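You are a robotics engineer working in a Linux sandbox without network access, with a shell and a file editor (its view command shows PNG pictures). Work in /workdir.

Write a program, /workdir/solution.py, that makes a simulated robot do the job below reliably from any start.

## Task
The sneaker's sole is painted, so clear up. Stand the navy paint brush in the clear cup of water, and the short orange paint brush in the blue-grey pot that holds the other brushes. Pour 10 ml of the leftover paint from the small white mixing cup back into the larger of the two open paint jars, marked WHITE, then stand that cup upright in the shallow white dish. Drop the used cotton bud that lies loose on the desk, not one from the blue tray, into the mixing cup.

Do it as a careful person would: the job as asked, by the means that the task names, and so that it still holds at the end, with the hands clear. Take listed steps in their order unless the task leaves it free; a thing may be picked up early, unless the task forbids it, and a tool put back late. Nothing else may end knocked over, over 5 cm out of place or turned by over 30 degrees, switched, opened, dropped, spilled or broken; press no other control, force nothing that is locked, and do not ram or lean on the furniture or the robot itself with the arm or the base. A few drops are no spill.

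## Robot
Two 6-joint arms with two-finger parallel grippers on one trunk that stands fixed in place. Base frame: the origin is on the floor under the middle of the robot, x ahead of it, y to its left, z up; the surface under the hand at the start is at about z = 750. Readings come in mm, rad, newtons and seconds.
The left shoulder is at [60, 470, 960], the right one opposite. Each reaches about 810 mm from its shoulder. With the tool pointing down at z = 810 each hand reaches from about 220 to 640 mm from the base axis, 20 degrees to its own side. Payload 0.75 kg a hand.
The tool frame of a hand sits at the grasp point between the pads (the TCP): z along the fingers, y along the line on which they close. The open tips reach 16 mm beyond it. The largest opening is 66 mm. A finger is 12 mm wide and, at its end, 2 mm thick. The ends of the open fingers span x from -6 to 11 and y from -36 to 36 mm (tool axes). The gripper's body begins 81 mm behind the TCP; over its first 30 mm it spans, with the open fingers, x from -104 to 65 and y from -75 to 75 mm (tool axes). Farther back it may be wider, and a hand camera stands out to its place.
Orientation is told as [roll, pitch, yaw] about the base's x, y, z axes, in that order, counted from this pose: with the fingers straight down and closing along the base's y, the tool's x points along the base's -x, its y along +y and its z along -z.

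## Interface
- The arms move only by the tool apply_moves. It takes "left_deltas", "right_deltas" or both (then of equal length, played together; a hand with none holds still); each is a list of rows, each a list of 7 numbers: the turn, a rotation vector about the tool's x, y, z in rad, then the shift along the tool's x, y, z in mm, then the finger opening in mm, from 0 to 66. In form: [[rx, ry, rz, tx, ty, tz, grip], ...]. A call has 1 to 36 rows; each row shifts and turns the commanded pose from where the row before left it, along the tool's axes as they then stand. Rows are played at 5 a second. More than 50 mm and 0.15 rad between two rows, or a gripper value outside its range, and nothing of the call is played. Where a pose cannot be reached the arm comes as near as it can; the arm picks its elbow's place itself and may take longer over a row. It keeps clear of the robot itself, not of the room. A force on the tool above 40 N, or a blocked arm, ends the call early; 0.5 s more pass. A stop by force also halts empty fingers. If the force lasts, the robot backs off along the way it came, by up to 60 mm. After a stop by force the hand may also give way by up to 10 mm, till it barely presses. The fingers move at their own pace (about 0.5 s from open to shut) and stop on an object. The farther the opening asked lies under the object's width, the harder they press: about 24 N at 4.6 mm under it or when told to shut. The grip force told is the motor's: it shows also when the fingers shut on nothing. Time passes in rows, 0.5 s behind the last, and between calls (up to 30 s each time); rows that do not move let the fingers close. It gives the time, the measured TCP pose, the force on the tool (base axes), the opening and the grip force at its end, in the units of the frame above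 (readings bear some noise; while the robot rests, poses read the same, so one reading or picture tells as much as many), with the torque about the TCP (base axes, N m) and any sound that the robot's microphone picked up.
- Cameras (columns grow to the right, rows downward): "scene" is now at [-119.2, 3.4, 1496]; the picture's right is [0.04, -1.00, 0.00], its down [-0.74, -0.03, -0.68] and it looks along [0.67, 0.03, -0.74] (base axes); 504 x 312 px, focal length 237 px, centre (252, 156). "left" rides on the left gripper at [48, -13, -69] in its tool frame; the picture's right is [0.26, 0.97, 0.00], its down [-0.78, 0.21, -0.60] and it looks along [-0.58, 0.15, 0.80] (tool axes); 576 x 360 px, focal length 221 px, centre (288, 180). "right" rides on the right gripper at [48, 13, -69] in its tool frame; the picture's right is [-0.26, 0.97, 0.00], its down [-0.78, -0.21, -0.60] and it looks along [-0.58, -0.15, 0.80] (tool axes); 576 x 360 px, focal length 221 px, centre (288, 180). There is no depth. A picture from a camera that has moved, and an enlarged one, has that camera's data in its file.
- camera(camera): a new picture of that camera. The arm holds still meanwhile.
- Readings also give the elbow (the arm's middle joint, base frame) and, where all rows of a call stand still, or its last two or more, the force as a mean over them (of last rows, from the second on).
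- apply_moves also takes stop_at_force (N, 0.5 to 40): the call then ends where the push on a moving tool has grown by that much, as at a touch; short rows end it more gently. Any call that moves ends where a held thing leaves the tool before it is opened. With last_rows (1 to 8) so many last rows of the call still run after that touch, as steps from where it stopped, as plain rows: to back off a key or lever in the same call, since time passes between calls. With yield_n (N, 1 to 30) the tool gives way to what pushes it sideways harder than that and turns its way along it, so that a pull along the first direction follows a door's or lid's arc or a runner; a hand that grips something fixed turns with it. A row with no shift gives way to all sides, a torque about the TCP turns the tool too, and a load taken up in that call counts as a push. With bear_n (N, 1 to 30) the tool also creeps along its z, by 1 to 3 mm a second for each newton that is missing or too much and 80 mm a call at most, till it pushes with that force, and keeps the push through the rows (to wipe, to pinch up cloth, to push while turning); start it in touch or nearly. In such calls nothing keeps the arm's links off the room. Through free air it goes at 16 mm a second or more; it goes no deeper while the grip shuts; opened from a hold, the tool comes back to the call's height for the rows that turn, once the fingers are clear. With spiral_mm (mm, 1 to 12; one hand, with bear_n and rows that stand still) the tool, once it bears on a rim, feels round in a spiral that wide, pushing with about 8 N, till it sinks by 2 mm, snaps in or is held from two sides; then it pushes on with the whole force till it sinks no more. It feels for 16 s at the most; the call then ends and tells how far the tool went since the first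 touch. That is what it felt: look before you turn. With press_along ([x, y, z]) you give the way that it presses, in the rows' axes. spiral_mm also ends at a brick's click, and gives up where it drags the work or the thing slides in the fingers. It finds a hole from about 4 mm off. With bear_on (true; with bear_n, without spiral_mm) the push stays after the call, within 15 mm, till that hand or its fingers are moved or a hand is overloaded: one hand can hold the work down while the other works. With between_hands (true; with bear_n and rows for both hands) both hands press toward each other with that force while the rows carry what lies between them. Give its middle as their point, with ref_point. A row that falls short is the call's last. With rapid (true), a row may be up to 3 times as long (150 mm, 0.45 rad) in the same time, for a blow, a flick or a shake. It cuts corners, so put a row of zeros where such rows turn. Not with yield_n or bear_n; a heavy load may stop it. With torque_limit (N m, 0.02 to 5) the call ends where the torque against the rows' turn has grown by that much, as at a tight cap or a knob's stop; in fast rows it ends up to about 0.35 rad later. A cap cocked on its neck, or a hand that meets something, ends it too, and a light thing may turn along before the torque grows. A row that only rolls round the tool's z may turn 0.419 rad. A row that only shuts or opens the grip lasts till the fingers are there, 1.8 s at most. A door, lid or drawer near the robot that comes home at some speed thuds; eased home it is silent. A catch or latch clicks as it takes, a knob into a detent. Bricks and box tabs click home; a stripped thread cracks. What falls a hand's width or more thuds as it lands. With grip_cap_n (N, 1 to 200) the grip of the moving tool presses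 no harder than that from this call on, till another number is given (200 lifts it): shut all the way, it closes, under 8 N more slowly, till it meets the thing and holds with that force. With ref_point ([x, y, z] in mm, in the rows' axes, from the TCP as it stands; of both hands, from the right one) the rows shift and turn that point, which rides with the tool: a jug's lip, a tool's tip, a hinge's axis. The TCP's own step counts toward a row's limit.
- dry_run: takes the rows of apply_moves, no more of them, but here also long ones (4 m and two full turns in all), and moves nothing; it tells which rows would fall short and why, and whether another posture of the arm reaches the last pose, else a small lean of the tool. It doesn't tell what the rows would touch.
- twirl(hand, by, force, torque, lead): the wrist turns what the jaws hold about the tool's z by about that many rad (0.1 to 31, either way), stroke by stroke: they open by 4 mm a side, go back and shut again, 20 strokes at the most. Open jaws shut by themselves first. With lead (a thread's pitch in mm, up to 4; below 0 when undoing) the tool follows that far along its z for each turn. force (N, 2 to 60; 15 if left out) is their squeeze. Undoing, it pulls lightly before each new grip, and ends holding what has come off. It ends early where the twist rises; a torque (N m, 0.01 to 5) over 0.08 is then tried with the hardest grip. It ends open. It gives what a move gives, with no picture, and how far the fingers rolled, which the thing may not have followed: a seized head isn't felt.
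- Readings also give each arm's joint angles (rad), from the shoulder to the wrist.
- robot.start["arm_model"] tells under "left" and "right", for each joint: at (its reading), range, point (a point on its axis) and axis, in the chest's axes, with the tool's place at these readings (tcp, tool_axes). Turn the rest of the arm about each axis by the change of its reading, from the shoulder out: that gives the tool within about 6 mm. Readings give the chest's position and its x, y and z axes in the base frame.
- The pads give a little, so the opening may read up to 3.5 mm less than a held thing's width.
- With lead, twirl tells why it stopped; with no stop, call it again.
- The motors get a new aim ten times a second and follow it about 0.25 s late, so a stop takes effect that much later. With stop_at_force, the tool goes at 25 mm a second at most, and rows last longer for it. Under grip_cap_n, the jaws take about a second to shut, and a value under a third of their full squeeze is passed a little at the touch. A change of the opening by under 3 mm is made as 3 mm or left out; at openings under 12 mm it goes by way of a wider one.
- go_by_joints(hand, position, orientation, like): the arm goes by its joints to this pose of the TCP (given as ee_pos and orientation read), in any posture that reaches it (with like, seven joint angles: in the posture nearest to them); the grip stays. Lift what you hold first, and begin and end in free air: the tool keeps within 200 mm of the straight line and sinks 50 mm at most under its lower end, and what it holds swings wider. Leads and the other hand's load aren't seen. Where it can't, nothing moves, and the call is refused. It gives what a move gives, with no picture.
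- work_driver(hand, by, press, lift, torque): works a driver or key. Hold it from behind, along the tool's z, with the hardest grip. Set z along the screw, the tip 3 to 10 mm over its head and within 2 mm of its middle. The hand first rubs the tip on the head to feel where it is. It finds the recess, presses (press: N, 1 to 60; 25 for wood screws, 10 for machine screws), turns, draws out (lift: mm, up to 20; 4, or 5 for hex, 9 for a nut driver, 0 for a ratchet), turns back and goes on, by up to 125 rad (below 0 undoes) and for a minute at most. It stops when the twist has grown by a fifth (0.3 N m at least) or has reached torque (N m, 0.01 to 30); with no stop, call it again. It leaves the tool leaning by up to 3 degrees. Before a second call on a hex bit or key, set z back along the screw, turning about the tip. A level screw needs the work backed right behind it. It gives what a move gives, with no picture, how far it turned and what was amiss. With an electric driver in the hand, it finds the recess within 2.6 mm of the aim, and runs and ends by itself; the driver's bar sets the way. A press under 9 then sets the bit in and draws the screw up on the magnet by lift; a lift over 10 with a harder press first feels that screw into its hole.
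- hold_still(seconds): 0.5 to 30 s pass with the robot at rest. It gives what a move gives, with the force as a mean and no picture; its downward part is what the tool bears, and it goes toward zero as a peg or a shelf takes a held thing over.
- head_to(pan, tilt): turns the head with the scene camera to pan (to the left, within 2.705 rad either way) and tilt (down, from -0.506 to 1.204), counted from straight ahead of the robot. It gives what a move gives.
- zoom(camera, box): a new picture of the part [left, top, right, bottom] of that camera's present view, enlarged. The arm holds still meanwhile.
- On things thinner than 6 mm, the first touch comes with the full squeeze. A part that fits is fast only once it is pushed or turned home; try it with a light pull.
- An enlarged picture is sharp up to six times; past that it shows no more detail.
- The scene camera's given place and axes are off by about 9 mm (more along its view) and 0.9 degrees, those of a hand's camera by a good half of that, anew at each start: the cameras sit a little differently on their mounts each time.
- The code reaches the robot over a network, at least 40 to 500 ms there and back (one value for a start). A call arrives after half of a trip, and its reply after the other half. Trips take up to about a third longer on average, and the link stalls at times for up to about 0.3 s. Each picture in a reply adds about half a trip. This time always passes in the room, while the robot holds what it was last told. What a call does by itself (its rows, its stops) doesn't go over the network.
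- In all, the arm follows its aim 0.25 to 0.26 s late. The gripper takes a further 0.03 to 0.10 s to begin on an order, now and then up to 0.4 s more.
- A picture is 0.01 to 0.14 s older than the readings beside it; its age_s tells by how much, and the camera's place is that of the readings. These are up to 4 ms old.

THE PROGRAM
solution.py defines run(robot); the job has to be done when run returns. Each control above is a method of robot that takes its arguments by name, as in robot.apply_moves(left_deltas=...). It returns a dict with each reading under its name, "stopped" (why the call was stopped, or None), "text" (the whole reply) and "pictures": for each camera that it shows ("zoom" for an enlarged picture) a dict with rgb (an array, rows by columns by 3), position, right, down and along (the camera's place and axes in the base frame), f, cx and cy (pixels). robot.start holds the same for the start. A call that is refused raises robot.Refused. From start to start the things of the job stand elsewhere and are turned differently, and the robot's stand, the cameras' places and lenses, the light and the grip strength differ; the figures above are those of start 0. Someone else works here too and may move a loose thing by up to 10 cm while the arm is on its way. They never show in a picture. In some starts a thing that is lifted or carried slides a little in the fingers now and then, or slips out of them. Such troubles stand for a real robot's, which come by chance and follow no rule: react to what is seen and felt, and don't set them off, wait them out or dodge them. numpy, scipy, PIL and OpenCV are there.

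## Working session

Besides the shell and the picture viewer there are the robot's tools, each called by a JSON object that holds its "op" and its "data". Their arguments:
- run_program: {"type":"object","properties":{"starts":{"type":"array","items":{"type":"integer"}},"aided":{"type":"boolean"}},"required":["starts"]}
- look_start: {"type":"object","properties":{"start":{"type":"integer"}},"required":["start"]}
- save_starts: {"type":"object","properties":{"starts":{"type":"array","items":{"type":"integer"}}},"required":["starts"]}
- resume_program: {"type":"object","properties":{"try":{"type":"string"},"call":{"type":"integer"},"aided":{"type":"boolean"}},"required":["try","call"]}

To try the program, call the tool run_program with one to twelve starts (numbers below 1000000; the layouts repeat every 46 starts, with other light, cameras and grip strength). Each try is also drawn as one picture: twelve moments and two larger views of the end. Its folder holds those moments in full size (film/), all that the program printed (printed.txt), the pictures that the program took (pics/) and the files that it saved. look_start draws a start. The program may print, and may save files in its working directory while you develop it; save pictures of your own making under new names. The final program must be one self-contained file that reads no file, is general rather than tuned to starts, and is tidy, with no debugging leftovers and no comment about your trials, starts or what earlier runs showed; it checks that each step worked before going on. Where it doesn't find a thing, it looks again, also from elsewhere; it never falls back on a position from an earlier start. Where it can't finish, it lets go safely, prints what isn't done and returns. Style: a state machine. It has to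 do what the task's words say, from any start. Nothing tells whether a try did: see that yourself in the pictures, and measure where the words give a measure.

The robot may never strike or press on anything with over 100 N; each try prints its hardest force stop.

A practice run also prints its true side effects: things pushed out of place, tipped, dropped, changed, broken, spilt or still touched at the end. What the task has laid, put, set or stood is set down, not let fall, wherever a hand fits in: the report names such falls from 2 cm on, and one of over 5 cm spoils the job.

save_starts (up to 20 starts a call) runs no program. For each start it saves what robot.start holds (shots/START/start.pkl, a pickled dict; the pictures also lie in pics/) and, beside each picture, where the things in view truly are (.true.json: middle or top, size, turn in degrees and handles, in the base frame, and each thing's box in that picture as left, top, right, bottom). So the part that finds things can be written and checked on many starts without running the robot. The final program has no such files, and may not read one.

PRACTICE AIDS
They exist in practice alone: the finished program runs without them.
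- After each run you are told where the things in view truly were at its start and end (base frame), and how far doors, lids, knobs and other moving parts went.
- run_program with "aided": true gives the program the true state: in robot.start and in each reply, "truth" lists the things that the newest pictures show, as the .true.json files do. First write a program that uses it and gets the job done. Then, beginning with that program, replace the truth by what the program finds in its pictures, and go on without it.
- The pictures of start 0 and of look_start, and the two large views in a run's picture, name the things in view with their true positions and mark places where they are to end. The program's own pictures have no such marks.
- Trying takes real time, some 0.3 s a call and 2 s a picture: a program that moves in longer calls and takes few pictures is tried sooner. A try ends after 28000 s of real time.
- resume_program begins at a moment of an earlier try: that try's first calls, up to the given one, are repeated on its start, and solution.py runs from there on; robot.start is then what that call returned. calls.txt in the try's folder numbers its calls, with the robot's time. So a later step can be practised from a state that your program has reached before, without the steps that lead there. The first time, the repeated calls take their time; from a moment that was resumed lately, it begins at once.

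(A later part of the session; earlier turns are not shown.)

```bash
cd /workdir && cat mk && wc -l src/*.py && cat src/h_job.py
```

```text
#!/bin/bash
cd /workdir; cat src/[a-h]_*.py "$@" > solution.py
   164 src/a_geom.py
   131 src/b_arm.py
   442 src/c_vision.py
   205 src/d_survey.py
   408 src/e_rig.py
   220 src/f_plan.py
   108 src/g_gauge.py
   572 src/h_job.py
  2250 total


# ---------------------------------------------------------------------------- the job

DOSE = 10.0              # ml
TILT_PER_ML = 2.2 * DEG  # by which the cup is tipped further for more paint
TRIES = 12               # mishaps after which a chore is given up
LEAST_SCORE = {NAVY: 0.42, ORANGE: 0.42, BUD: 0.75}   # other long edges can pass for a stick


class Job:
    """The state machine: each state is a method that gives the next one."""

    def __init__(self, robot):
        self.robot, self.rig = robot, Rig(robot)
        self.planner = Planner(self.rig)
        self.chores, self.undone = list(CHORES), []
        self.on_desk = [*CAPS, POT, GLASS, NAVY, ORANGE, CUP, JAR, DISH]   # what the head looks for
        self.overview, self.calibrated = None, []
        self.hints = {}              # thing: where it was last, if it has been looked for at all
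        self.grasp, self.relaying = None, False
        self.offered = False         # whether a brush that has left the hand may be in its vessel
        self.way_out = None          # a hand and the pose by which it leaves a tight place
        self.doubtful = []           # vessels that have been found but not yet looked into
        self.refuted = []            # things and places where they were not to be had
        self.sights = {}             # vessel: close pictures of it, posed in its own frame
        self.levels = {}             # vessel: the height of its paint before any is poured
        self.tilts, self.poured = [], False
        self.mishaps = self.relays = 0

    def run(self):
        state = self.wake
        while state:
            try:
                state = state()
            except (Trouble, self.robot.Refused, ValueError) as trouble:   # the last is a fit that broke down
                print(f"trouble: {trouble}")
                if isinstance(trouble, Missing):
                    self.refuted.append((trouble.thing, self.survey.spot(trouble.thing)))
                    self.forget(trouble.thing)
                self.mishaps += 1
                state = self.recover if self.mishaps < 2 * TRIES else self.stop if self.rig.held else None
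        for words in self.undone + [chore.words for chore in self.chores]:
            print(f"not done: {words}")

    @property
    def survey(self):
        return self.rig.survey

    @property
    def chore(self):
        return self.chores[0]

    # -------- finding things

    def wake(self):
        for hand, arm in self.rig.arms.items():
            arm.go_afresh(PARKED[hand])
        self.robot.head_to(pan=0, tilt=0.95)
        self.rig.wide = View(self.robot.camera(camera="scene")["pictures"]["scene"])
        return self.look_over

    def look_over(self):
        """With the arms out of the way, the head finds whatever is not where it was."""
        rig, survey = self.rig, self.survey
        for hand in SIDE:
            rig.park(hand)
        shot, view = rig.head_view(WORK_AREA)
        lost = [thing for thing in self.on_desk if thing not in survey.marks
                or not trace(view, thing, lying_at(survey.state(thing)), 3.0).clear]
        for thing in lost:
            self.forget(thing)
        for pale in (False, True, False):   # what is found corrects the camera's pose for the next round
            for thing in lost:
                if (thing.colour == "white") == pale and thing not in survey.marks:
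                    self.locate(view, thing, find(view, thing, WORK_AREA))
            survey.absorb(shot, [view], lost)
        rig.clutter = clutter_columns(view)
        for thing in survey.marks:
            if isinstance(thing, Round):
                rig.clutter = outside(rig.clutter, survey.state(thing), thing.girth + 12)
        if POT in lost:
            rig.standing[POT] = ANY_BRUSHES
        self.overview = view
        return self.choose

    def forget(self, thing):
        if thing in self.survey.marks:
            self.hints[thing] = [self.survey.state(thing)[:2]]
            del self.survey.marks[thing]

    def locate(self, view, thing, candidates):
        """Marks a thing at the first of these places that shows it clearly and that no other thing takes.

        A place that has been refuted comes last, and after a second time not at all.
        """
        others = [(self.survey.spot(other), 0.8 * other.girth) for other in self.survey.marks
                  if isinstance(other, Round)]

        def refusals(state):
            return sum(other is thing and np.linalg.norm(state[:2] - spot[:2]) < 25 for other, spot in self.refuted)

        for score, state in sorted(candidates, key=lambda candidate: refusals(candidate[1])):
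            free = refusals(state) < 2 and all(np.linalg.norm(state[:2] - spot[:2]) > foot for spot, foot in others)
            if free and score > LEAST_SCORE.get(thing, -1) and trace(view, thing, lying_at(state), 4.0).clear:
                self.survey.mark(thing, state)
                if thing not in CAPS:
                    self.rig.unseen = outside(self.rig.unseen, state, 150)
                if thing in (GLASS, CUP, JAR, DISH) and thing not in self.doubtful:
                    self.doubtful.append(thing)
                return True
        return False

    def calibrate(self, hand):
        spots = sorted((self.survey.spot(thing, 30) for thing in self.survey.marks),
                       key=lambda spot: np.linalg.norm(spot[:2] - [380, 150 * SIDE[hand]]))
        if len(spots) < 4:
            raise Trouble("the head makes out too little on the desk")
        first = self.mishaps % min(3, len(spots) - 3)   # each new attempt looks elsewhere
        self.rig.calibrate(hand, np.mean(spots[first:first + 4], 0))
        self.calibrated.append(hand)
        return self.look_over

    def examine(self, vessel):
        """Looks into a vessel from three sides, with the arm that will work there, and measures the cup's paint."""
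        rig, views = self.rig, []
        hand = nearer_hand(self.survey.spot(POT if vessel is GLASS else JAR) if {POT, JAR} <= set(self.survey.marks)
                           else self.survey.spot(vessel))
        rig.arms[hand].grip = OPEN
        for turn, distance in ((0, 190), (-55, 140), (55, 140)):
            spot = self.survey.spot(vessel, vessel.height - 10)
            rig.travel(hand, rig.viewpoint(hand, spot, turn * DEG, 15 * DEG, distance + 0.5 * (vessel.height - 45)))
            try:
                views.append(self.survey.around(vessel, rig.close_up(hand, vessel)[1]))
            except Missing:
                continue
        if not views:
            raise Missing(vessel)
        self.sights[vessel] = views
        if vessel is CUP and not self.tilts:
            self.levels[CUP] = paint_height(views, CUP)
        return self.choose

    def search(self, thing):
        """Looks for a thing with the hands' cameras, all over the desk if need be.

        Where it is suspected they look from three sides, since the desk's glare may hide it from one.
        """
        rig, last = self.rig, self.hints.setdefault(thing, [])

        def closer(places):
            return [(middle[:2], 70, turn) for middle in places for turn in (0, 60, -60)]

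        suspects = find(rig.mask_things(self.overview), thing, WORK_AREA)[:3]
        sweep = sorted(np.column_stack(combinations((280, 420, 560), range(-450, 451, 150))),
                       key=lambda middle: np.linalg.norm(middle - (last or [WORK_AREA.middle])[0]))
        looks = closer([state for score, state in suspects if thing is not BUD or score > 0.65] + last)
        looks += [(middle, 115, 0) for middle in sweep]
        while looks:
            middle, half, turn = looks.pop(0)
            spot, area = np.r_[middle, DESK], Area(middle, (half, half))
            hand, turn = nearer_hand(spot), turn + (0, 20, -20)[self.mishaps % 3]
            rig.arms[hand].grip = OPEN
            try:
                pose = rig.viewpoint(hand, spot, turn * DEG, -10 * DEG, 165 + half)
            except Trouble:
                continue
            rig.travel(hand, pose)
            view = rig.mask_things(rig.look(hand, detail=area.corners(0))[-1 if thing is BUD else 0])
            candidates = find(view, thing, area)
            if self.locate(view, thing, candidates):
                return self.choose
            if half > 100 and thing is BUD:
                looks = closer([state for _, state in candidates[:1]]) + looks
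        if thing is BUD and self.chore.thing is not BUD:
            return self.choose
        self.refuted.clear()
        self.mishaps += TRIES // 3 + 1
        raise Trouble(f"the {thing.name} is nowhere to be seen")

    def sticks_in(self, hand, vessel, thing, end):
        """Looks into a vessel, from several sides if need be; gives balls round the sticks of this kind in it."""
        rig = self.rig
        rig.arms[hand].grip = OPEN
        for turn, tilt in ((0, 0), (60, -15), (-60, -15), (30, 15)):
            spot = self.survey.spot(vessel, vessel.height)
            rig.travel(hand, rig.viewpoint(hand, spot, turn * DEG, tilt * DEG, 100 + 1.3 * vessel.height))
            whole, close = rig.close_up(hand, vessel, 2.2)
            desk = whole.desk_colour(Area(spot, (150, 150)))
            sticks = leaning_sticks(self.survey.around(vessel, close), desk, vessel, thing, end)
            found = [balls for clarity, balls in sticks if clarity > 0.45]
            if found:
                return np.vstack(found)
        return NO_LOAD

    def inspect_pot(self):
        self.rig.standing[POT] = self.sticks_in(nearer_hand(self.survey.spot(POT)), POT, OTHER_BRUSH, -1)
        return self.choose

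    # -------- choosing and picking up

    def choose(self):
        rig = self.rig
        if not self.chores:
            return None
        if self.mishaps >= TRIES:
            return self.lay_down if rig.held else self.give_up
        for hand in SIDE:
            if hand not in self.calibrated:
                return partial(self.calibrate, hand)
        while self.doubtful and not rig.held:
            vessel = self.doubtful.pop()
            if vessel in self.survey.marks:
                return partial(self.examine, vessel)
        chore = self.chore
        pouring = chore.thing is CUP and not self.poured
        if self.offered and not rig.held and chore.vessel in self.survey.marks:
            return self.verify_stick
        for thing in [chore.vessel] + [JAR] * pouring + [chore.thing] * (not rig.held):
            if thing not in self.survey.marks:
                return self.lay_down if rig.held else partial(self.search, thing)
        if POT in self.survey.marks and rig.standing[POT] is ANY_BRUSHES:
            if not rig.held:
                return self.inspect_pot
            if chore.vessel is POT:
                return self.lay_down
        if rig.held:
            return self.delivery()
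        if BUD not in self.hints:
            return partial(self.search, BUD)
        if pouring and CUP not in self.levels:
            return partial(self.examine, CUP)
        if chore.thing is NAVY and BUD in self.survey.marks:
            self.planner.reserve(CHORES[-1])
        cost, self.grasp = self.planner.best_grasp(chore, True, pouring)
        self.relaying = False
        if cost > 14 + 10 * self.relays:
            least, grasp = self.planner.best_grasp(chore)
            if cost - least > 10 and self.relays < 2:
                self.grasp, self.relaying = grasp, True
        if self.grasp is None:
            raise Missing(chore.thing, "cannot be taken")
        return self.pick

    def delivery(self):
        if self.relaying:
            return self.lay_down
        if isinstance(self.chore.thing, Stick):
            return self.insert
        return self.stand_cup if self.poured else self.pour

    def pick(self):
        rig, thing, grasp = self.rig, self.chore.thing, self.grasp
        hand, arm = grasp.hand, rig.arms[grasp.hand]

        def taking(height):
            return shifted(lying_at(self.survey.state(thing)) @ grasp.tool, height * UP)

        arm.grip, planned = OPEN, taking(APPROACH)
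        rig.travel(hand, planned, within=3)
        rig.look(hand, thing)
        if gap(planned, taking(APPROACH))[0] > 10:
            self.mishaps += 1
            return self.choose
        self.way_out = hand, taking(APPROACH + 15)
        arm.set_grip(grasp.opening)
        rig.slide(hand, taking(22), within=2.5)
        if isinstance(thing, Stick):
            rig.slide(hand, taking(7), 6)
            arm.touch_down()
            if abs(grasp.tool[2, 1]) > 0.1:   # the lower finger of a banked hand rises as it closes
                arm.set_grip(grasp.opening - 12)
                arm.touch_down()
            arm.pinch()
        else:
            rig.slide(hand, taking(1), 6, within=2.5)
            arm.set_grip(0, grip_cap_n=10)
        rig.held[hand] = thing, grasp.hold
        tucked = PLATFORM_EDGE + 18 - place(lying_at(self.survey.state(thing)), hull(thing))[:, 0].min()
        self.forget(thing)
        if thing in self.on_desk:
            self.on_desk.remove(thing)
        if tucked > 0:
            self.way_out = hand, shifted(self.way_out[1], tucked * AHEAD)
            rig.slide(hand, shifted(rig.tool(hand), 14 * UP), 6)
            rig.slide(hand, shifted(rig.tool(hand), tucked * AHEAD), 6)
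        self.leave()
        self.check_hold(rig.picture(hand)[1])
        return self.delivery()

    def leave(self):
        if self.way_out:
            (hand, pose), self.way_out = self.way_out, None
            self.rig.slide(hand, pose, 9)

    def check_hold(self, view, head=None):
        """Makes sure that the thing is in the hand, and finds how it sits there; tells how far its foot has shifted.

        For a stick that takes the head's picture as well.
        """
        rig, hand = self.rig, self.grasp.hand
        (thing, hold), width = rig.held[hand], rig.arms[hand].width
        views = [view.posed(self.survey.mount(hand))]
        views[0].clear = np.ones_like(view.clear)
        if thing is not CUP:
            rig.mask_fingers(hand, views[0], width)
        if head:
            views.append(head.posed(np.linalg.inv(rig.tool(hand)) @ head.pose))
        clarity, found = fit_hold(views, thing, hold)
        if width < (40 if thing is CUP else 1.5):
            self.let_go(OPEN)
            raise Trouble(f"the {thing.name} is not in the hand")
        foot = np.zeros(3) if thing is CUP else thing.axis(self.grasp.end * thing.length / 2)
        shift = np.linalg.norm(place(found, foot) - place(hold, foot))
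        watched = head and views[1].sees(place(found, thing.outline()[0])).mean() > 0.4
        if clarity < 0.4 or not (thing is CUP or watched and shift > 7):
            return 0.0
        rig.held[hand] = thing, found
        return shift

    def let_go(self, opening):
        """Opens the fingers; the thing counts as lying on the desk till it is seen in its vessel."""
        hand = self.grasp.hand
        thing = self.rig.held.pop(hand)[0]
        if thing is not BUD:
            self.on_desk.append(thing)
        self.rig.arms[hand].set_grip(opening)

    # -------- delivering sticks

    def watch(self, vessel, thing):
        """The head's picture of a vessel and of the stick over it; the vessel must not be gone."""
        spot = self.survey.spot(vessel)
        view = self.rig.head_view(Area(spot, (60, 60)), vessel.height + 0.7 * thing.length)[1]
        seen = trace(view, vessel, lying_at(self.survey.state(vessel)), 5.0)
        if seen.shown > 0.4 and seen.quality < 0.55:
            raise Trouble(f"the {vessel.name} does not show where it was")
        return view

    def insert(self):
        rig, chore, hand = self.rig, self.chore, self.grasp.hand
        self.offered = chore.thing is not BUD
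        for _ in range(4):
            hold = rig.held[hand][1]
            poses = self.planner.insertion(hand, chore, hold, self.grasp.end)[1]
            if poses is None:
                return self.lay_down
            over, low = poses
            rig.travel(hand, over, within=4)
            if not self.check_hold(rig.look(hand)[0], self.watch(chore.vessel, chore.thing)):
                break
        else:
            raise Trouble(f"the {chore.thing.name} keeps shifting in the fingers")
        self.way_out = hand, over
        rig.slide(hand, low, 8, within=4)
        self.watch(chore.vessel, chore.thing)
        self.let_go(AJAR + 8)
        rig.arms[hand].rest(1.0)
        self.way_out = hand, shifted(low, -55 * low[:3, 2])
        self.leave()
        if chore.thing is NAVY:
            top = heading(bearing(-(low @ hold)[:3, 0]))
            rig.standing[GLASS] = rod(5 * UP - 23 * top, 171 * UP + 87 * top, 12)
        return self.verify_stick

    def verify_stick(self):
        rig, chore = self.rig, self.chore
        found = self.sticks_in(self.grasp.hand, chore.vessel, chore.thing, self.grasp.end)
        self.offered = False
        if not len(found):
            raise Trouble(f"the {chore.thing.name} does not show in the {chore.vessel.name}")
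        self.forget(chore.thing)
        rig.standing[chore.vessel] = np.vstack([found, rig.standing[POT]]) if chore.vessel is POT else found
        return self.next_chore

    # -------- pouring

    def approach(self, vessel, plan):
        """Brings the cup to where its hand sees the vessel over the lip; gives the direction and that pose."""
        rig, hand = self.rig, self.grasp.hand
        way = plan(hand, rig.held[hand][1])[1]
        if way is None:
            raise Trouble(f"the cup cannot be brought to the {vessel.name}")
        yaw, ready = way
        self.leave()
        rig.travel(hand, upright(ready) @ np.linalg.inv(rig.held[hand][1]))
        self.way_out = hand, rig.tool(hand)
        self.check_hold(rig.picture(hand)[1])
        self.carry([ready], 12, 4)
        return yaw, ready, self.look_past_cup(vessel)

    def look_past_cup(self, vessel):
        whole, close = self.rig.close_up(self.grasp.hand, vessel, 4.0)
        self.check_hold(whole)
        self.rig.mask_hand(self.grasp.hand, close)
        return self.survey.around(vessel, close)

    def jar_level(self, ready):
        """The paint's height in the jar; where the cup hides it, a further tilt lets the camera see past the lip."""
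        for tilt in (8 * DEG, 16 * DEG):
            view = self.look_past_cup(JAR)
            try:
                return paint_height([view], JAR)
            except Trouble:
                self.carry([turned(ready, tilt * ready[:3, 1], place(ready, LIP))], 10, 4)
        return paint_height([self.look_past_cup(JAR)], JAR)

    def carry(self, cups, step, within=None, slack=0.25 * DEG):
        """Moves the held cup through these poses."""
        rig, hand = self.rig, self.grasp.hand
        tools = [rig.tool(hand), *(np.array(cups) @ np.linalg.inv(rig.held[hand][1]))]
        path = [q for start, end in itertools.pairwise(tools) for q in rig.straight(hand, start, end)]
        rig.arms[hand].follow(paced(hand, path, step), slack)
        if within:
            rig.arms[hand].settle(path[-1], within)

    def cup_tilt(self):
        hand = self.grasp.hand
        return np.arccos((self.rig.tool(hand) @ self.rig.held[hand][1])[2, 2])

    def pour(self):
        """Tips the cup over the jar to a tilt at which just the rest should stay in it, and measures the dose."""
        rig, hand = self.rig, self.grasp.hand
        if not self.tilts:
            self.tilts.append(dosing_tilt(self.levels[CUP]))
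        wanted = self.tilts[-1]
        yaw, ready, view = self.approach(JAR, self.planner.pour)
        if JAR not in self.levels:
            self.levels[JAR] = paint_height([view, *self.sights.get(JAR, [])], JAR)

        def arc(tilt, back=0.0):
            return tipped(JAR, self.survey.spot(JAR), yaw, tilt, back)

        tilts = np.linspace(READY, wanted - 1.5 * DEG, 9)
        self.carry([arc(tilts[0], 30), arc(tilts[2], 20)], 12, 3)
        self.look_past_cup(JAR)
        self.carry([arc(tilts[2])], 8, 3)
        self.carry([arc(tilt) for tilt in tilts[3:]], 10)
        for _ in range(3):
            self.check_hold(rig.picture(hand)[1])
            if self.cup_tilt() > wanted - 0.7 * DEG:
                break
            self.carry([arc(wanted)], 10, slack=0.6 * DEG)
        rig.arms[hand].rest(5)
        self.carry([arc(tilt) for tilt in tilts[-2:2:-1]], 14)
        rig.arms[hand].rest(5)   # for the last drop on the lip
        self.carry([*map(arc, tilts[2::-1]), ready], 14, 4)
        level = self.jar_level(ready)
        dose = JAR.volume(self.levels[JAR], level)
        if dose < 0.93 * DOSE and level < JAR.height - 4 and wanted < self.tilts[0] + 7 * DEG:
            self.tilts.append(wanted + TILT_PER_ML * min(DOSE - dose, 2.5))
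            return self.pour
        print(f"by its level the jar has got {dose:.1f} ml")
        if abs(dose - DOSE) > 0.2 * DOSE:
            self.undone.append(f"pour just {DOSE:.0f} ml of paint back")
        self.poured, self.mishaps = True, 0
        self.leave()
        return self.stand_cup

    def stand_cup(self):
        rig, hand = self.rig, self.grasp.hand
        yaw = self.approach(DISH, self.planner.setting)[0]
        spot = self.survey.spot(DISH)
        self.carry([frame(rot_z(yaw), spot + 50 * UP)], 12, 3)
        self.way_out = hand, rig.tool(hand)
        self.check_hold(rig.picture(hand)[1])
        self.carry([frame(rot_z(yaw), spot + 20 * UP)], 8, 2)
        toe = place(np.linalg.inv(rig.held[hand][1]), finger_corners(52, 1))[:, 2].min()
        self.carry([frame(rot_z(yaw), spot + max(DISH.bore[0][0] - 0.5, DISH.height + 5 - toe) * UP)], 4)
        self.let_go(59)
        rig.slide(hand, shifted(rig.tool(hand), 12 * UP), 6)
        rig.arms[hand].grip = OPEN
        self.survey.mark(CUP_IN_DISH, self.survey.state(DISH))
        self.way_out = hand, shifted(rig.tool(hand), 45 * UP)
        self.leave()
        return self.verify_cup

    def verify_cup(self):
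        """Sees, from several sides if need be, that the cup stands in the dish."""
        rig, hand, survey = self.rig, self.grasp.hand, self.survey
        spot, floor = survey.spot(DISH), DISH.bore[0][0]
        for turn in (0, 60, -60):
            rig.travel(hand, rig.viewpoint(hand, spot + 40 * UP, turn * DEG, 3 * DEG, 150))
            view = rig.look(hand, detail=spot + hull(CUP_IN_DISH) * [1.3, 1.3, 1.1])[1]
            cup = trace(view, CUP_IN_DISH, lying_at(survey.state(DISH)), 8.0)
            view.hide(survey.spot(CUP_IN_DISH, floor) + hull(CUP), 1)
            if cup.clear and trace(view, DISH, lying_at(survey.state(DISH)), 5.0).clear:
                break
        else:
            del survey.marks[CUP_IN_DISH]
            raise Trouble("the cup does not show in the dish")
        del survey.marks[DISH]
        self.on_desk[self.on_desk.index(DISH)] = CUP_IN_DISH
        return self.next_chore

    # -------- going on

    def lay_down(self):
        """Lays the thing on a free place of the desk, from where it is easier to take."""
        rig, hand = self.rig, self.grasp.hand
        thing, hold = rig.held[hand]
        state = self.planner.laying(self.grasp, self.chore, hold)[1]
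        if state is None:
            raise Trouble(f"there is no place to lay the {thing.name} down")
        low = lying_at(state) @ np.linalg.inv(hold)
        rig.travel(hand, shifted(low, APPROACH * UP), within=4)
        rig.look(hand)
        self.way_out = hand, shifted(low, (APPROACH + 15) * UP)
        rig.slide(hand, shifted(low, 12 * UP), 8, within=3)
        rig.slide(hand, shifted(low, (thing is not CUP) * 2 * UP), 4)
        self.let_go(self.grasp.opening)
        self.survey.mark(thing, state)
        self.relays, self.offered = self.relays + 1, False
        self.leave()
        if thing in (NAVY, ORANGE):   # in full view it shows best which way round it lies
            self.forget(thing)
        return self.look_over

    def stop(self):
        """Lowers what is still in the hand as far as there is room, lets go of it and draws back."""
        rig, hand = self.rig, self.grasp.hand
        start, obstacles, load = rig.tool(hand), rig.obstacles(), rig.load(hand)
        low = start
        while rig.clearance(hand, rig.joints(hand, low), obstacles, load=load) > 5 \
                and (place(low, load[:, :3])[:, 2] - load[:, 3]).min() > DESK + 3:
            low = shifted(low, -4 * UP)
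        try:
            rig.slide(hand, low, 8)
        finally:
            self.let_go(self.grasp.opening)
        rig.slide(hand, start)

    def next_chore(self):
        thing = self.chores.pop(0).thing
        if thing in self.on_desk and thing not in self.survey.marks:
            self.on_desk.remove(thing)
        self.rig.shunned.clear()
        self.mishaps, self.relays, self.offered = 0, 0, False
        return self.look_over

    def give_up(self):
        self.undone.append(self.chore.words)
        if self.chore.thing is CUP:   # the bud must not end in paint that is still to go back
            self.undone.append(self.chores.pop().words)
        return self.next_chore

    def recover(self):
        """Gets clear, sees whether the thing is still in the hand, and takes stock of the desk."""
        rig = self.rig
        rig.shunned += [rig.tool(hand) for hand in SIDE if not rig.is_parked(hand)]
        for hand, arm in rig.arms.items():
            if arm.grip == 0 and hand not in rig.held:
                arm.set_grip(self.grasp.opening)
        self.leave()
        for hand in list(rig.held):
            self.check_hold(rig.picture(hand)[1])
        if self.chores and self.chore.thing is BUD:
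            self.forget(BUD)
        return self.look_over


def dosing_tilt(level):
    """The tilt at which nearly the dose has run out of a cup that was filled to this height."""
    return (74.9 + 1.8 * (21 - level)) * DEG


def nearer_hand(spot):
    return "left" if spot[1] > 0 else "right"


def run(robot):
    Job(robot).run()
```

```bash
cd /workdir && cat src/g_gauge.py && cat dev/k1.py && cat dev/off.py && cat dev/rec.py && cat dev/j1.py
```

```text
# ---------------------------------------------------------------------------- close measurements

def contour(thing, eye):
    """Points on the edges that a stick or the cup shows to an eye, and the edges' directions; all in its own frame."""
    if isinstance(thing, Stick):
        along = np.linspace(thing.tail + 1, thing.neck - 1, 50)
        across = unit(np.cross(AHEAD, eye - thing.axis(0)))
        side, ends = across * thing.widths(along)[:, None] / 2, thing.axis([thing.tail, thing.neck]).repeat(6, 0)
        return (np.vstack([thing.axis(along) + side, thing.axis(along) - side, ends]),
                np.repeat([AHEAD, across], [2 * len(along), len(ends)], 0))
    foot, taper = 21.1, 0.13
    graze = np.arccos((foot + taper * eye[2]) / np.hypot(*eye[:2]))
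    circle, near = heading(np.arange(48) * np.pi / 24), heading(bearing(eye) + np.linspace(-0.9, 0.9, 24) * graze)
    sides = np.repeat(heading(bearing(eye) + np.array([graze, -graze])), 16, 0)
    heights = np.tile(np.linspace(3, 42, 16), 2)[:, None]
    return (np.vstack([thing.bore[-1][1] * circle + thing.height * UP, thing.girth * circle + thing.height * UP,
                       foot * near, (foot + taper * heights) * sides + heights * UP]),
            np.vstack([np.cross(UP, np.vstack([circle, circle, near])), taper * sides + UP]))


def fit_hold(views, thing, hold):
    """How clearly pictures that are posed in the tool frame show a held thing, and at which pose."""
    contours = [contour(thing, place(np.linalg.inv(hold), view.pose[:3, 3])) for view in views]
    contours = [place(hold, np.stack([own, own + 0.2 * tangents])) for own, tangents in contours]
    scale, spread = np.r_[[1.5 * DEG] * 3, 1, 1, 1], np.array([2, 4, 2, 5, 2, 5])

    def evidence(changes, fields):
        """The votes of the edges and their weights, which are less where an edge points at the camera."""
        axes, votes, weights = rot(changes[:, :3] * scale[:3]).transpose(0, 2, 1), [], []
        for view, points, field in zip(views, contours, fields):
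            (pixels, ahead), (depth, _) = view.project(points[:, None] @ axes + changes[:, None, 3:])
            seen = sample(view.clear, pixels, order=0, mode="constant") * (depth > 15)
            votes.append(edge_votes(field, pixels, ahead))
            weights.append(seen * np.minimum(1, np.linalg.norm(ahead - pixels, axis=-1) * depth / view.f / 0.17))
        return np.hstack(votes), np.hstack(weights)

    def score(changes, fields):
        votes, weights = evidence(changes, fields)
        surprise = np.log1p((changes / spread) ** 2) @ [3, 1, 3, 1, 3, 1]
        return ((votes - 0.15) * weights).mean(1) - 0.012 * surprise

    edges = [edge_field(view.log, 0.06) * view.clear for view in views]
    fields = [[blurred(field, blur) for field in edges] for blur in (3, 2, 1)]
    trials = np.column_stack(combinations(0, np.arange(-24, 25, 2), 0, np.arange(-12, 13, 3), 0, np.arange(-12, 13, 3)))
    change = best_climb(score, trials * 1.0, fields, (1.0, 0.5, 0.15), 3)[1]
    votes, weights = evidence(change[None], fields[-1])
    return (votes * weights).sum() / (weights.sum() + 3), frame(rot(change[:3] * scale[:3]), change[3:]) @ hold


def leaning_sticks(view, desk, vessel, thing, end):
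    """How clearly a picture that is posed in a vessel's frame shows sticks of this kind which lean in it
    with that end down, and the balls round each; best first."""
    (floor, narrow), (rim, wide) = vessel.bore[0], vessel.bore[-1]
    top, across, share = combinations(np.arange(0, 360, 3) * DEG, np.arange(-80, 81, 8) * DEG, (1.0, 0.6))
    feet = (floor + 2) * UP - (share * (narrow - 3))[:, None] * heading(top + across)
    ways = unit(rim * UP + (wide - thing.level) * heading(top) - feet)
    along = np.linspace(thing.tail, thing.neck, 30)
    points = feet[:, None] + (thing.length / 2 - end * along)[:, None] * ways[:, None]
    pixels, depth = view.project(points)
    scale, ahead = view.f / depth, view.project(points + ways[:, None])[0] - pixels + 1e-9
    image = cv2.GaussianBlur(view.channel(thing.colour), (0, 0), thing.thick / 8 * np.median(scale))
    side = unit(ahead)[..., ::-1] * [1, -1] * ((thing.widths(along) / 2 + 2) * scale)[..., None]
    ridge = sample(image, pixels) - np.maximum(sample(image, pixels + side), sample(image, pixels - side))
    votes = np.tanh(ridge.clip(0) / clear_contrast(thing))
    votes *= HAS_COLOUR[thing.colour](*(sample(view.log[..., k], pixels) - desk[k] for k in range(3)))
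    seen = view.sees(points) & (points[..., 2] > 0.55 * rim) & through_opening(view, points, rim * UP, wide - 2)
    weights = seen * np.linalg.norm(ahead, axis=-1) / scale
    scores, found = (votes * weights).sum(1) / (weights.sum(1) + 2) - 0.15 * (1 - share), []
    for index in np.argsort(-scores)[:300]:
        if all(np.linalg.norm(pixels[index, 15] - pixels[other, 15]) > 9 * scale[index, 15] for other in found):
            found.append(index)
    return [(scores[index], rod(feet[index], feet[index] + thing.length * ways[index], 5)) for index in found[:3]]


def through_opening(view, points, middle, radius):
    """Whether the camera sees these points above a round opening, or through it."""
    sight = view.pose[:3, 3] - points
    at_rim = points + sight * (middle[2] - points[..., 2:]) / sight[..., 2:]
    return (points[..., 2] > middle[2]) | (np.linalg.norm(at_rim - middle, axis=-1) < radius)


def paint_height(views, vessel):
    """The height at which the paint meets a vessel's wall, from pictures that are posed in the vessel's frame."""
    (rim, wide), around = vessel.bore[-1], heading(np.arange(120) * 3 * DEG)
    heights, scores = np.arange(vessel.bore[0][0] - 8, rim - 3, 0.1), 0
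    weights = [1.01 - unit(view.pose[:3, 3] - rim * UP)[2] ** 2 for view in views]   # from above, heights look alike
    for view, weight in zip(views, weights):
        gray = cv2.GaussianBlur(view.log.mean(2), (0, 0), 0.7)

        def slope(points, reach):
            """By how much the picture gets brighter toward the middle, for each mm."""
            inner, outer = (sample(gray, view.project(points + way * around)[0]) for way in (-reach, reach))
            return (inner - outer) / (2 * reach) * view.sees(points)

        x, y, less = combinations(np.arange(-5, 5.1, 0.2), np.arange(-5, 5.1, 0.2), (0.1, 0.35))
        middles = np.column_stack([x, y, np.full(len(x), rim)])
        openings = middles[:, None] + (wide - less)[:, None, None] * around
        middle = middles[np.tanh(slope(openings, 0.2) / 0.1).sum(1).argmin()]
        wider, aside = (column[:, None, None, None] for column in combinations((-0.3, 0, 0.3), (-0.4, 0, 0.4)))
        points = middle + aside * unit(np.cross(UP, view.pose[:3, 3])) + np.outer(heights - rim, UP)[:, None] \
            + (vessel.inner_radius(heights)[:, None, None] + wider) * around
        sharp = np.tanh((slope(points, 0.2) - slope(points, 1.0)) / 0.1)   # a shadow's edge is soft
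        scores += weight * (sharp * through_opening(view, points, middle, wide - 0.7)).mean(2).max(0)
    ledge = np.abs(np.gradient(vessel.inner_radius(heights), heights)) > 1   # shows an edge wherever the paint stands
    scores = gaussian_filter1d(scores / sum(weights), 1.5) / (1 + binary_dilation(ledge, iterations=8))
    if scores.max() < 0.1:
        raise Trouble(f"the paint's edge in the {vessel.name} does not show")
    return heights[scores.argmax()]


import pickle
class Stop(BaseException): pass
def run(robot):
    job=Job(robot); out=[]
    def inspect():
        rig=job.rig; hand=nearer_hand(job.survey.spot(POT))
        others=job.sticks_in(hand,POT,OTHER_BRUSH,-1); rig.standing[POT]=others
        for turn,tilt in ((0,0),(60,-15),(-60,-15),(30,15),(-30,15)):
            spot=job.survey.spot(POT,POT.height)
            rig.travel(hand,rig.viewpoint(hand,spot,turn*DEG,tilt*DEG,100+1.3*POT.height))
            whole,close=rig.close_up(hand,POT,2.2); v=job.survey.around(POT,close); desk=whole.desk_colour(Area(spot,(150,150)))
            out.append(dict(rgb=v.rgb,f=v.f,centre=v.centre,pose=v.pose,clear=v.clear,desk=desk,others=others,view=(turn,tilt)))
            print(turn,tilt,['%.2f'%c for c,_ in leaning_sticks(v,desk,POT,ORANGE,-1)])
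        pickle.dump(out,open('pot.pkl','wb')); raise Stop
    job.inspect_pot=inspect; job.examine=lambda vessel: job.choose
    try: job.run()
    except Stop: pass
# offline helpers
import sys,pickle,glob; sys.path.insert(0,'/workdir/dev')
import vz
from vz import load,pics,mont
import numpy as np, cv2
np.set_printoptions(precision=2,suppress=True,linewidth=200)
def truth(L,first=True):
    T={}
    for n,k,o in L:
        for t in o.get('truth') or []:
            if not first or t['name'] not in T: T[t['name']]=t
    return T
def mosaic(P):
    T=[p for p in P if p['tag']=='tile'][:6]
    m=dict(T[0]); m['rgb']=np.vstack([np.hstack([p['rgb'] for p in T[j*3:j*3+3]]) for j in range(2)]); return m
def src(*names):
    g={}
    for n in names: exec(compile(open(f'/workdir/src/{n}.py').read(),f'/workdir/src/{n}.py','exec'),g)
    return g
TN={'mixing cup':'mixing cup','white paint jar':'white paint jar','white dish':'white paint dish','cup of water':'rinsing cup','brush pot':'brush pot','yellow jar':'yellow paint jar','red jar':'red paint jar','green jar':'green jar cap','navy brush':'navy paint brush','orange brush':'short orange paint brush','cotton bud':'cotton bud'}
def tstate(T,name):
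    if TN[name] not in T:
        o={'yellow jar':[484,346],'red jar':[547,366],'green jar':[610,378]}.get(name)
        return None if o is None else np.r_[np.array(o)+np.array(T['brush pot']['centre'][:2])-[505,-225],0]
    t=T[TN[name]]; return np.r_[t['centre'][:2],np.radians(t['yaw']) if t['size'][0]>2*t['size'][1] else 0]
def hview(G,S,p,h,opening=66):
    v=G['View'](p); m=v.posed(S.mount(h))
    for sd in(1,-1): m.hide(G['finger_corners'](opening,sd),1.5 if h in S.tips else 6)
    return v
def readq(G,st,h):
    from scipy.spatial.transform import Rotation
    return G['inverse'](h,G['frame'](Rotation.from_euler("xyz", st[h + "_orientation"]).as_matrix() @ G['rot_y'](np.pi),st[h+'_ee_pos']))
def draw(G,S,v,shot=None,k=1):
    im=cv2.resize(v.rgb,None,fx=k,fy=k,interpolation=cv2.INTER_CUBIC); m=cv2.resize(v.clear,None,fx=k,fy=k,interpolation=0)==0
    im[...,2][m]=im[...,2][m]//2+60
    used={tuple(s) for s,t in shot.traces} if shot else set()
    for th,sl in S.marks.items():
        uv,z=v.project(G['place'](G['lying_at'](S.x[sl]),th.outline()[0]))
        for u,d in zip(uv,z):
            if d>5 and abs(u).max()<5000: cv2.circle(im,tuple(np.round((u*k-.5)*16).astype(int)),12,(0,220,0) if tuple(sl) in used else (255,0,0),-1,cv2.LINE_AA,4)
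    return im

def views(G,L,cond):
    out=[]
    for i,(n,k,o) in enumerate(L):
        N=o.get('note')
        if N and o.get('pictures') and cond(o['tag'],n,k):
            p=dict(next(iter(o['pictures'].values())))
            if 'mosaic' in N: m=N['mosaic']; p.update(rgb=m['rgb'],f=m['f'],cx=m['centre'][0],cy=m['centre'][1])
            v=G['View'](p); v.pose=N['pose']; v.note=N; v.tag=o['tag']; v.i=i; v.cam=k['camera']; v.zoom=n=='zoom'; v.truth={t['name']:t for t in o.get('truth') or []}
            if 'clear' in N: v.clear=np.unpackbits(N['clear'])[:v.clear.size].reshape(v.clear.shape)
            out.append(v)
    return out
def lab(v,s=None,size=None):
    im=v.rgb.copy() if hasattr(v,'rgb') else v.copy()
    if size: k=min(size[0]/im.shape[1],size[1]/im.shape[0]); im=cv2.resize(im,None,fx=k,fy=k,interpolation=cv2.INTER_AREA)
    cv2.putText(im,s if s is not None else f'{v.i} {v.tag[:22]}',(4,14),0,.5,(255,0,0),1); return im
ALL=['a_geom','b_arm','c_vision','d_survey','e_rig','f_plan','g_gauge']
import pickle, time
class Rec:
    def __init__(s,robot):
        s._r=robot; s.start=robot.start; s.Refused=robot.Refused; s.log=[('start',{},robot.start)]; s.tag=''; s.truth={}
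        s._t(robot.start)
    def _t(s,o):
        for t in o.get('truth') or []: s.truth[t['name']]=t
    def __getattr__(s,name):
        def f(**k):
            o=getattr(s._r,name)(**k); o['tag']=s.tag; s.log.append((name,k,o)); s._t(o)
            return o
        return f
    def save(s): pickle.dump(s.log,open('log.pkl','wb'))
np.set_printoptions(precision=2,suppress=True,linewidth=200)


LOG=open('dbg.txt','w')
def dbg(*a): print(*a,file=LOG,flush=True)
TN={'mixing cup':'mixing cup','cup in the dish':'mixing cup','white paint jar':'white paint jar','white dish':'white paint dish','cup of water':'rinsing cup','brush pot':'brush pot','navy brush':'navy paint brush','orange brush':'short orange paint brush','cotton bud':'cotton bud'}
def sn(t): return t.name.split()[-1 if t in(CUP,JAR,DISH,GLASS,POT,BUD) else 0] if t is not CUP_IN_DISH else 'cupd'
def wrap(cls,name,after=None):
    f=getattr(cls,name)
    def g(self,*a,**k):
        R=REC[0]; old=R.tag; R.tag=(old+'/' if old else '')+name+(':'+sn(JOB[0].chores[0].thing) if not old and JOB[0].chores else '')
        if not old and name!='choose': dbg('== %s t=%.0f call %d'%(R.tag,max(e[2].get('clock',0) for e in R.log[-30:]),len(R.log)),*[getattr(x,'name',x) for x in a])
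        try:
            o=f(self,*a,**k)
            if after: after(self,o,*a,**k)
            return o
        except Exception as e:
            if not old: dbg('   !!',repr(e)[:300])
            raise
        finally: R.tag=old
    g.__name__=name; setattr(cls,name,g)
REC=[None]; JOB=[None]
def note(**k): REC[0].log[-1][2].setdefault('note',{}).update(k)
def snapshot(rig): S=rig.survey; return dict(marks={t.name:S.state(t).copy() for t in S.marks},held={h:(t.name,H) for h,(t,H) in rig.held.items()},tools={h:rig.tool(h) for h in SIDE},mounts={h:S.mount(h) for h in SIDE},widths={h:a.width for h,a in rig.arms.items()},standing={v.name:b for v,b in rig.standing.items()})
_abs=Survey.absorb
def absorb(S,shot,V,things,reach=4.,target=None):
    p0=S.camera(shot)[0]; s0=S.state(target).copy() if target else None; seen=_abs(S,shot,V,things,reach,target); rig=JOB[0].rig
    if 'look' in REC[0].tag.split('/')[-1:] and shot.hand!='head':
        P=[e for e in REC[0].log if e[2].get('pictures')][-len(V):]
        for e,v in zip(P,V): e[2]['note']=dict(snapshot(rig),pose=v.pose,clear=np.packbits(v.clear))
        dbg('   look',shot.hand[0],'%.0fmm'%gap(p0,V[0].pose)[0],' '.join('%s%s %.2f/%.1f'%('*'*(t is target),sn(t),s.quality,s.shown) for t,s in seen.items() if t is target or s.shown>.3 and not s.clear),'+%d'%sum(s.clear for t,s in seen.items() if t is not target),(S.state(target)-s0)[:2].round(1) if target else '')
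    return seen
Survey.absorb=absorb
def a_head(rig,o,*a,**k): note(**snapshot(rig),pose=o[1].pose,mosaic=dict(rgb=o[1].rgb,f=o[1].f,centre=o[1].centre),clear=np.packbits(o[1].clear))
def a_pic(rig,o,hand): note(**snapshot(rig),pose=rig.tool(hand)@rig.survey.mount(hand))
def a_over(job,o):
    S=job.survey; T=REC[0].truth
    dbg('   '+' '.join('%s %s'%(sn(t),(S.state(t)[:2]-(T[TN[t.name]]['centre'][:2] if T.get(TN.get(t.name)) else 0)).round().astype(int) if t in S.marks else 'MISSING') for t in job.on_desk if t not in CAPS or t not in S.marks))
_fit=fit_hold
def fit_hold(views,thing,hold):
    c,h=_fit(views,thing,hold); D=h@np.linalg.inv(hold); a=JOB[0].rig.arms[JOB[0].grasp.hand]; dbg('   hold%d %.2f'%(len(views),c),(rotvec(D[:3,:3])/DEG).round(1),D[:3,3].round(1),'width',a.width,'tilt %.1f'%(np.arccos((JOB[0].rig.tool(a.hand)@h)[2,2])/DEG) if thing is CUP else '',*([('true',(place(np.linalg.inv(JOB[0].rig.tool(a.hand)),REC[0].truth[TN[thing.name]]['centre'])-place(hold,[0,0,22.6 if thing is CUP else thing.level])).round().tolist())] if REC[0].truth else [])); return c,h
_ls=leaning_sticks
def leaning_sticks(*a):
    F=_ls(*a); dbg('   sticks',' '.join('%.2f%s'%(c,b[-1,:3].round()) for c,b in F)); return F
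_ph=paint_height
def paint_height(V,ves):
    o=_ph(V,ves); dbg('   level',sn(ves),'[ 0 %.1f ]'%o); return o
_fb=find_bud
def find_bud(v,a):
    F=_fb(v,a); dbg('   buds',' '.join('%.2f%s'%(c,s[:2].round()) for c,s in F)); return F
_vol=Round.volume
def vol(s,a,b): o=_vol(s,a,b); dbg('   DOSE %.1f'%o); return o
Round.volume=vol
_rt=Rig.route
def route(s,*a):
    t=time.process_time(); o=_rt(s,*a); t=time.process_time()-t
    if t>2: dbg('   route %.1fs'%t,len(o))
    return o
Rig.route=route
def a_watch(job,v,ves,th): s=trace(v,ves,lying_at(job.survey.state(ves)),5.); dbg('   watch %.2f/%.1f/%.1f'%(s.quality,s.shown,s.shift))
def a_choose(job,o):
    g=job.grasp
    if getattr(o,'__name__','')=='pick': dbg('   grasp',g.hand,'relay' if job.relaying else '','tilt %.0f bank %.0f skew %.0f'%(-np.degrees(np.arcsin(g.tool[2,0])),np.degrees(np.arcsin(g.tool[2,1])),np.degrees(np.arctan((g.opening-AJAR)/10))),g.end)
def toez(arm): return min(place(JOB[0].rig.tool(arm.hand),[[x,y*(arm.width/2+2),16] for x in(-5.5,8.3) for y in(-1,1)])[:,2])-DESK
def a_shut(arm,o,opening=0,**k):
    if opening==0 and k.get('grip_cap_n')!=6: dbg('   shut: width',arm.width,'force',arm.force,'toe z %.1f'%(min(place(JOB[0].rig.tool(arm.hand),[[x,y,16] for x in(-5.5,8.3) for y in(-2,2)])[:,2])-DESK))
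for n in 'wake look_over calibrate search inspect_pot choose pick insert verify_stick verify_cup examine stop pour stand_cup lay_down recover give_up watch'.split(): wrap(Job,n,{'look_over':a_over,'choose':a_choose,'watch':a_watch,'pour':lambda j,o:dbg('   tilts',np.array(j.tilts)/DEG)}.get(n))
wrap(Rig,'look'); wrap(Rig,'head_view',a_head); wrap(Rig,'picture',a_pic); wrap(Arm,'set_grip',a_shut); wrap(Arm,'touch_down',lambda arm,o:dbg('   touch %.1f'%toez(arm)))
_t=Rec._t
def t2(s,o):
    job=JOB[0]
    for t in o.get('truth') or []:
        old=s.truth.get(t['name']); held=[TN[x.name] for x,_ in job.rig.held.values()] if job else []
        if old and t['name'] not in held and t['name'] in TN.values() and np.linalg.norm(np.subtract(old['centre'],t['centre']))>8 and 'clock' in o or old and 'clock' not in o and t['name'] not in held and t['name'] in TN.values() and np.linalg.norm(np.subtract(old['centre'],t['centre']))>8:
            dbg('   MOVED',len(s.log),t['name'],old['centre'],t['centre'],'t',o.get('clock'))
    _t(s,o)
Rec._t=t2
def run(robot):
    r=REC[0]=Rec(robot); job=JOB[0]=Job(r)
    try: job.run()
    finally: r.save()
```

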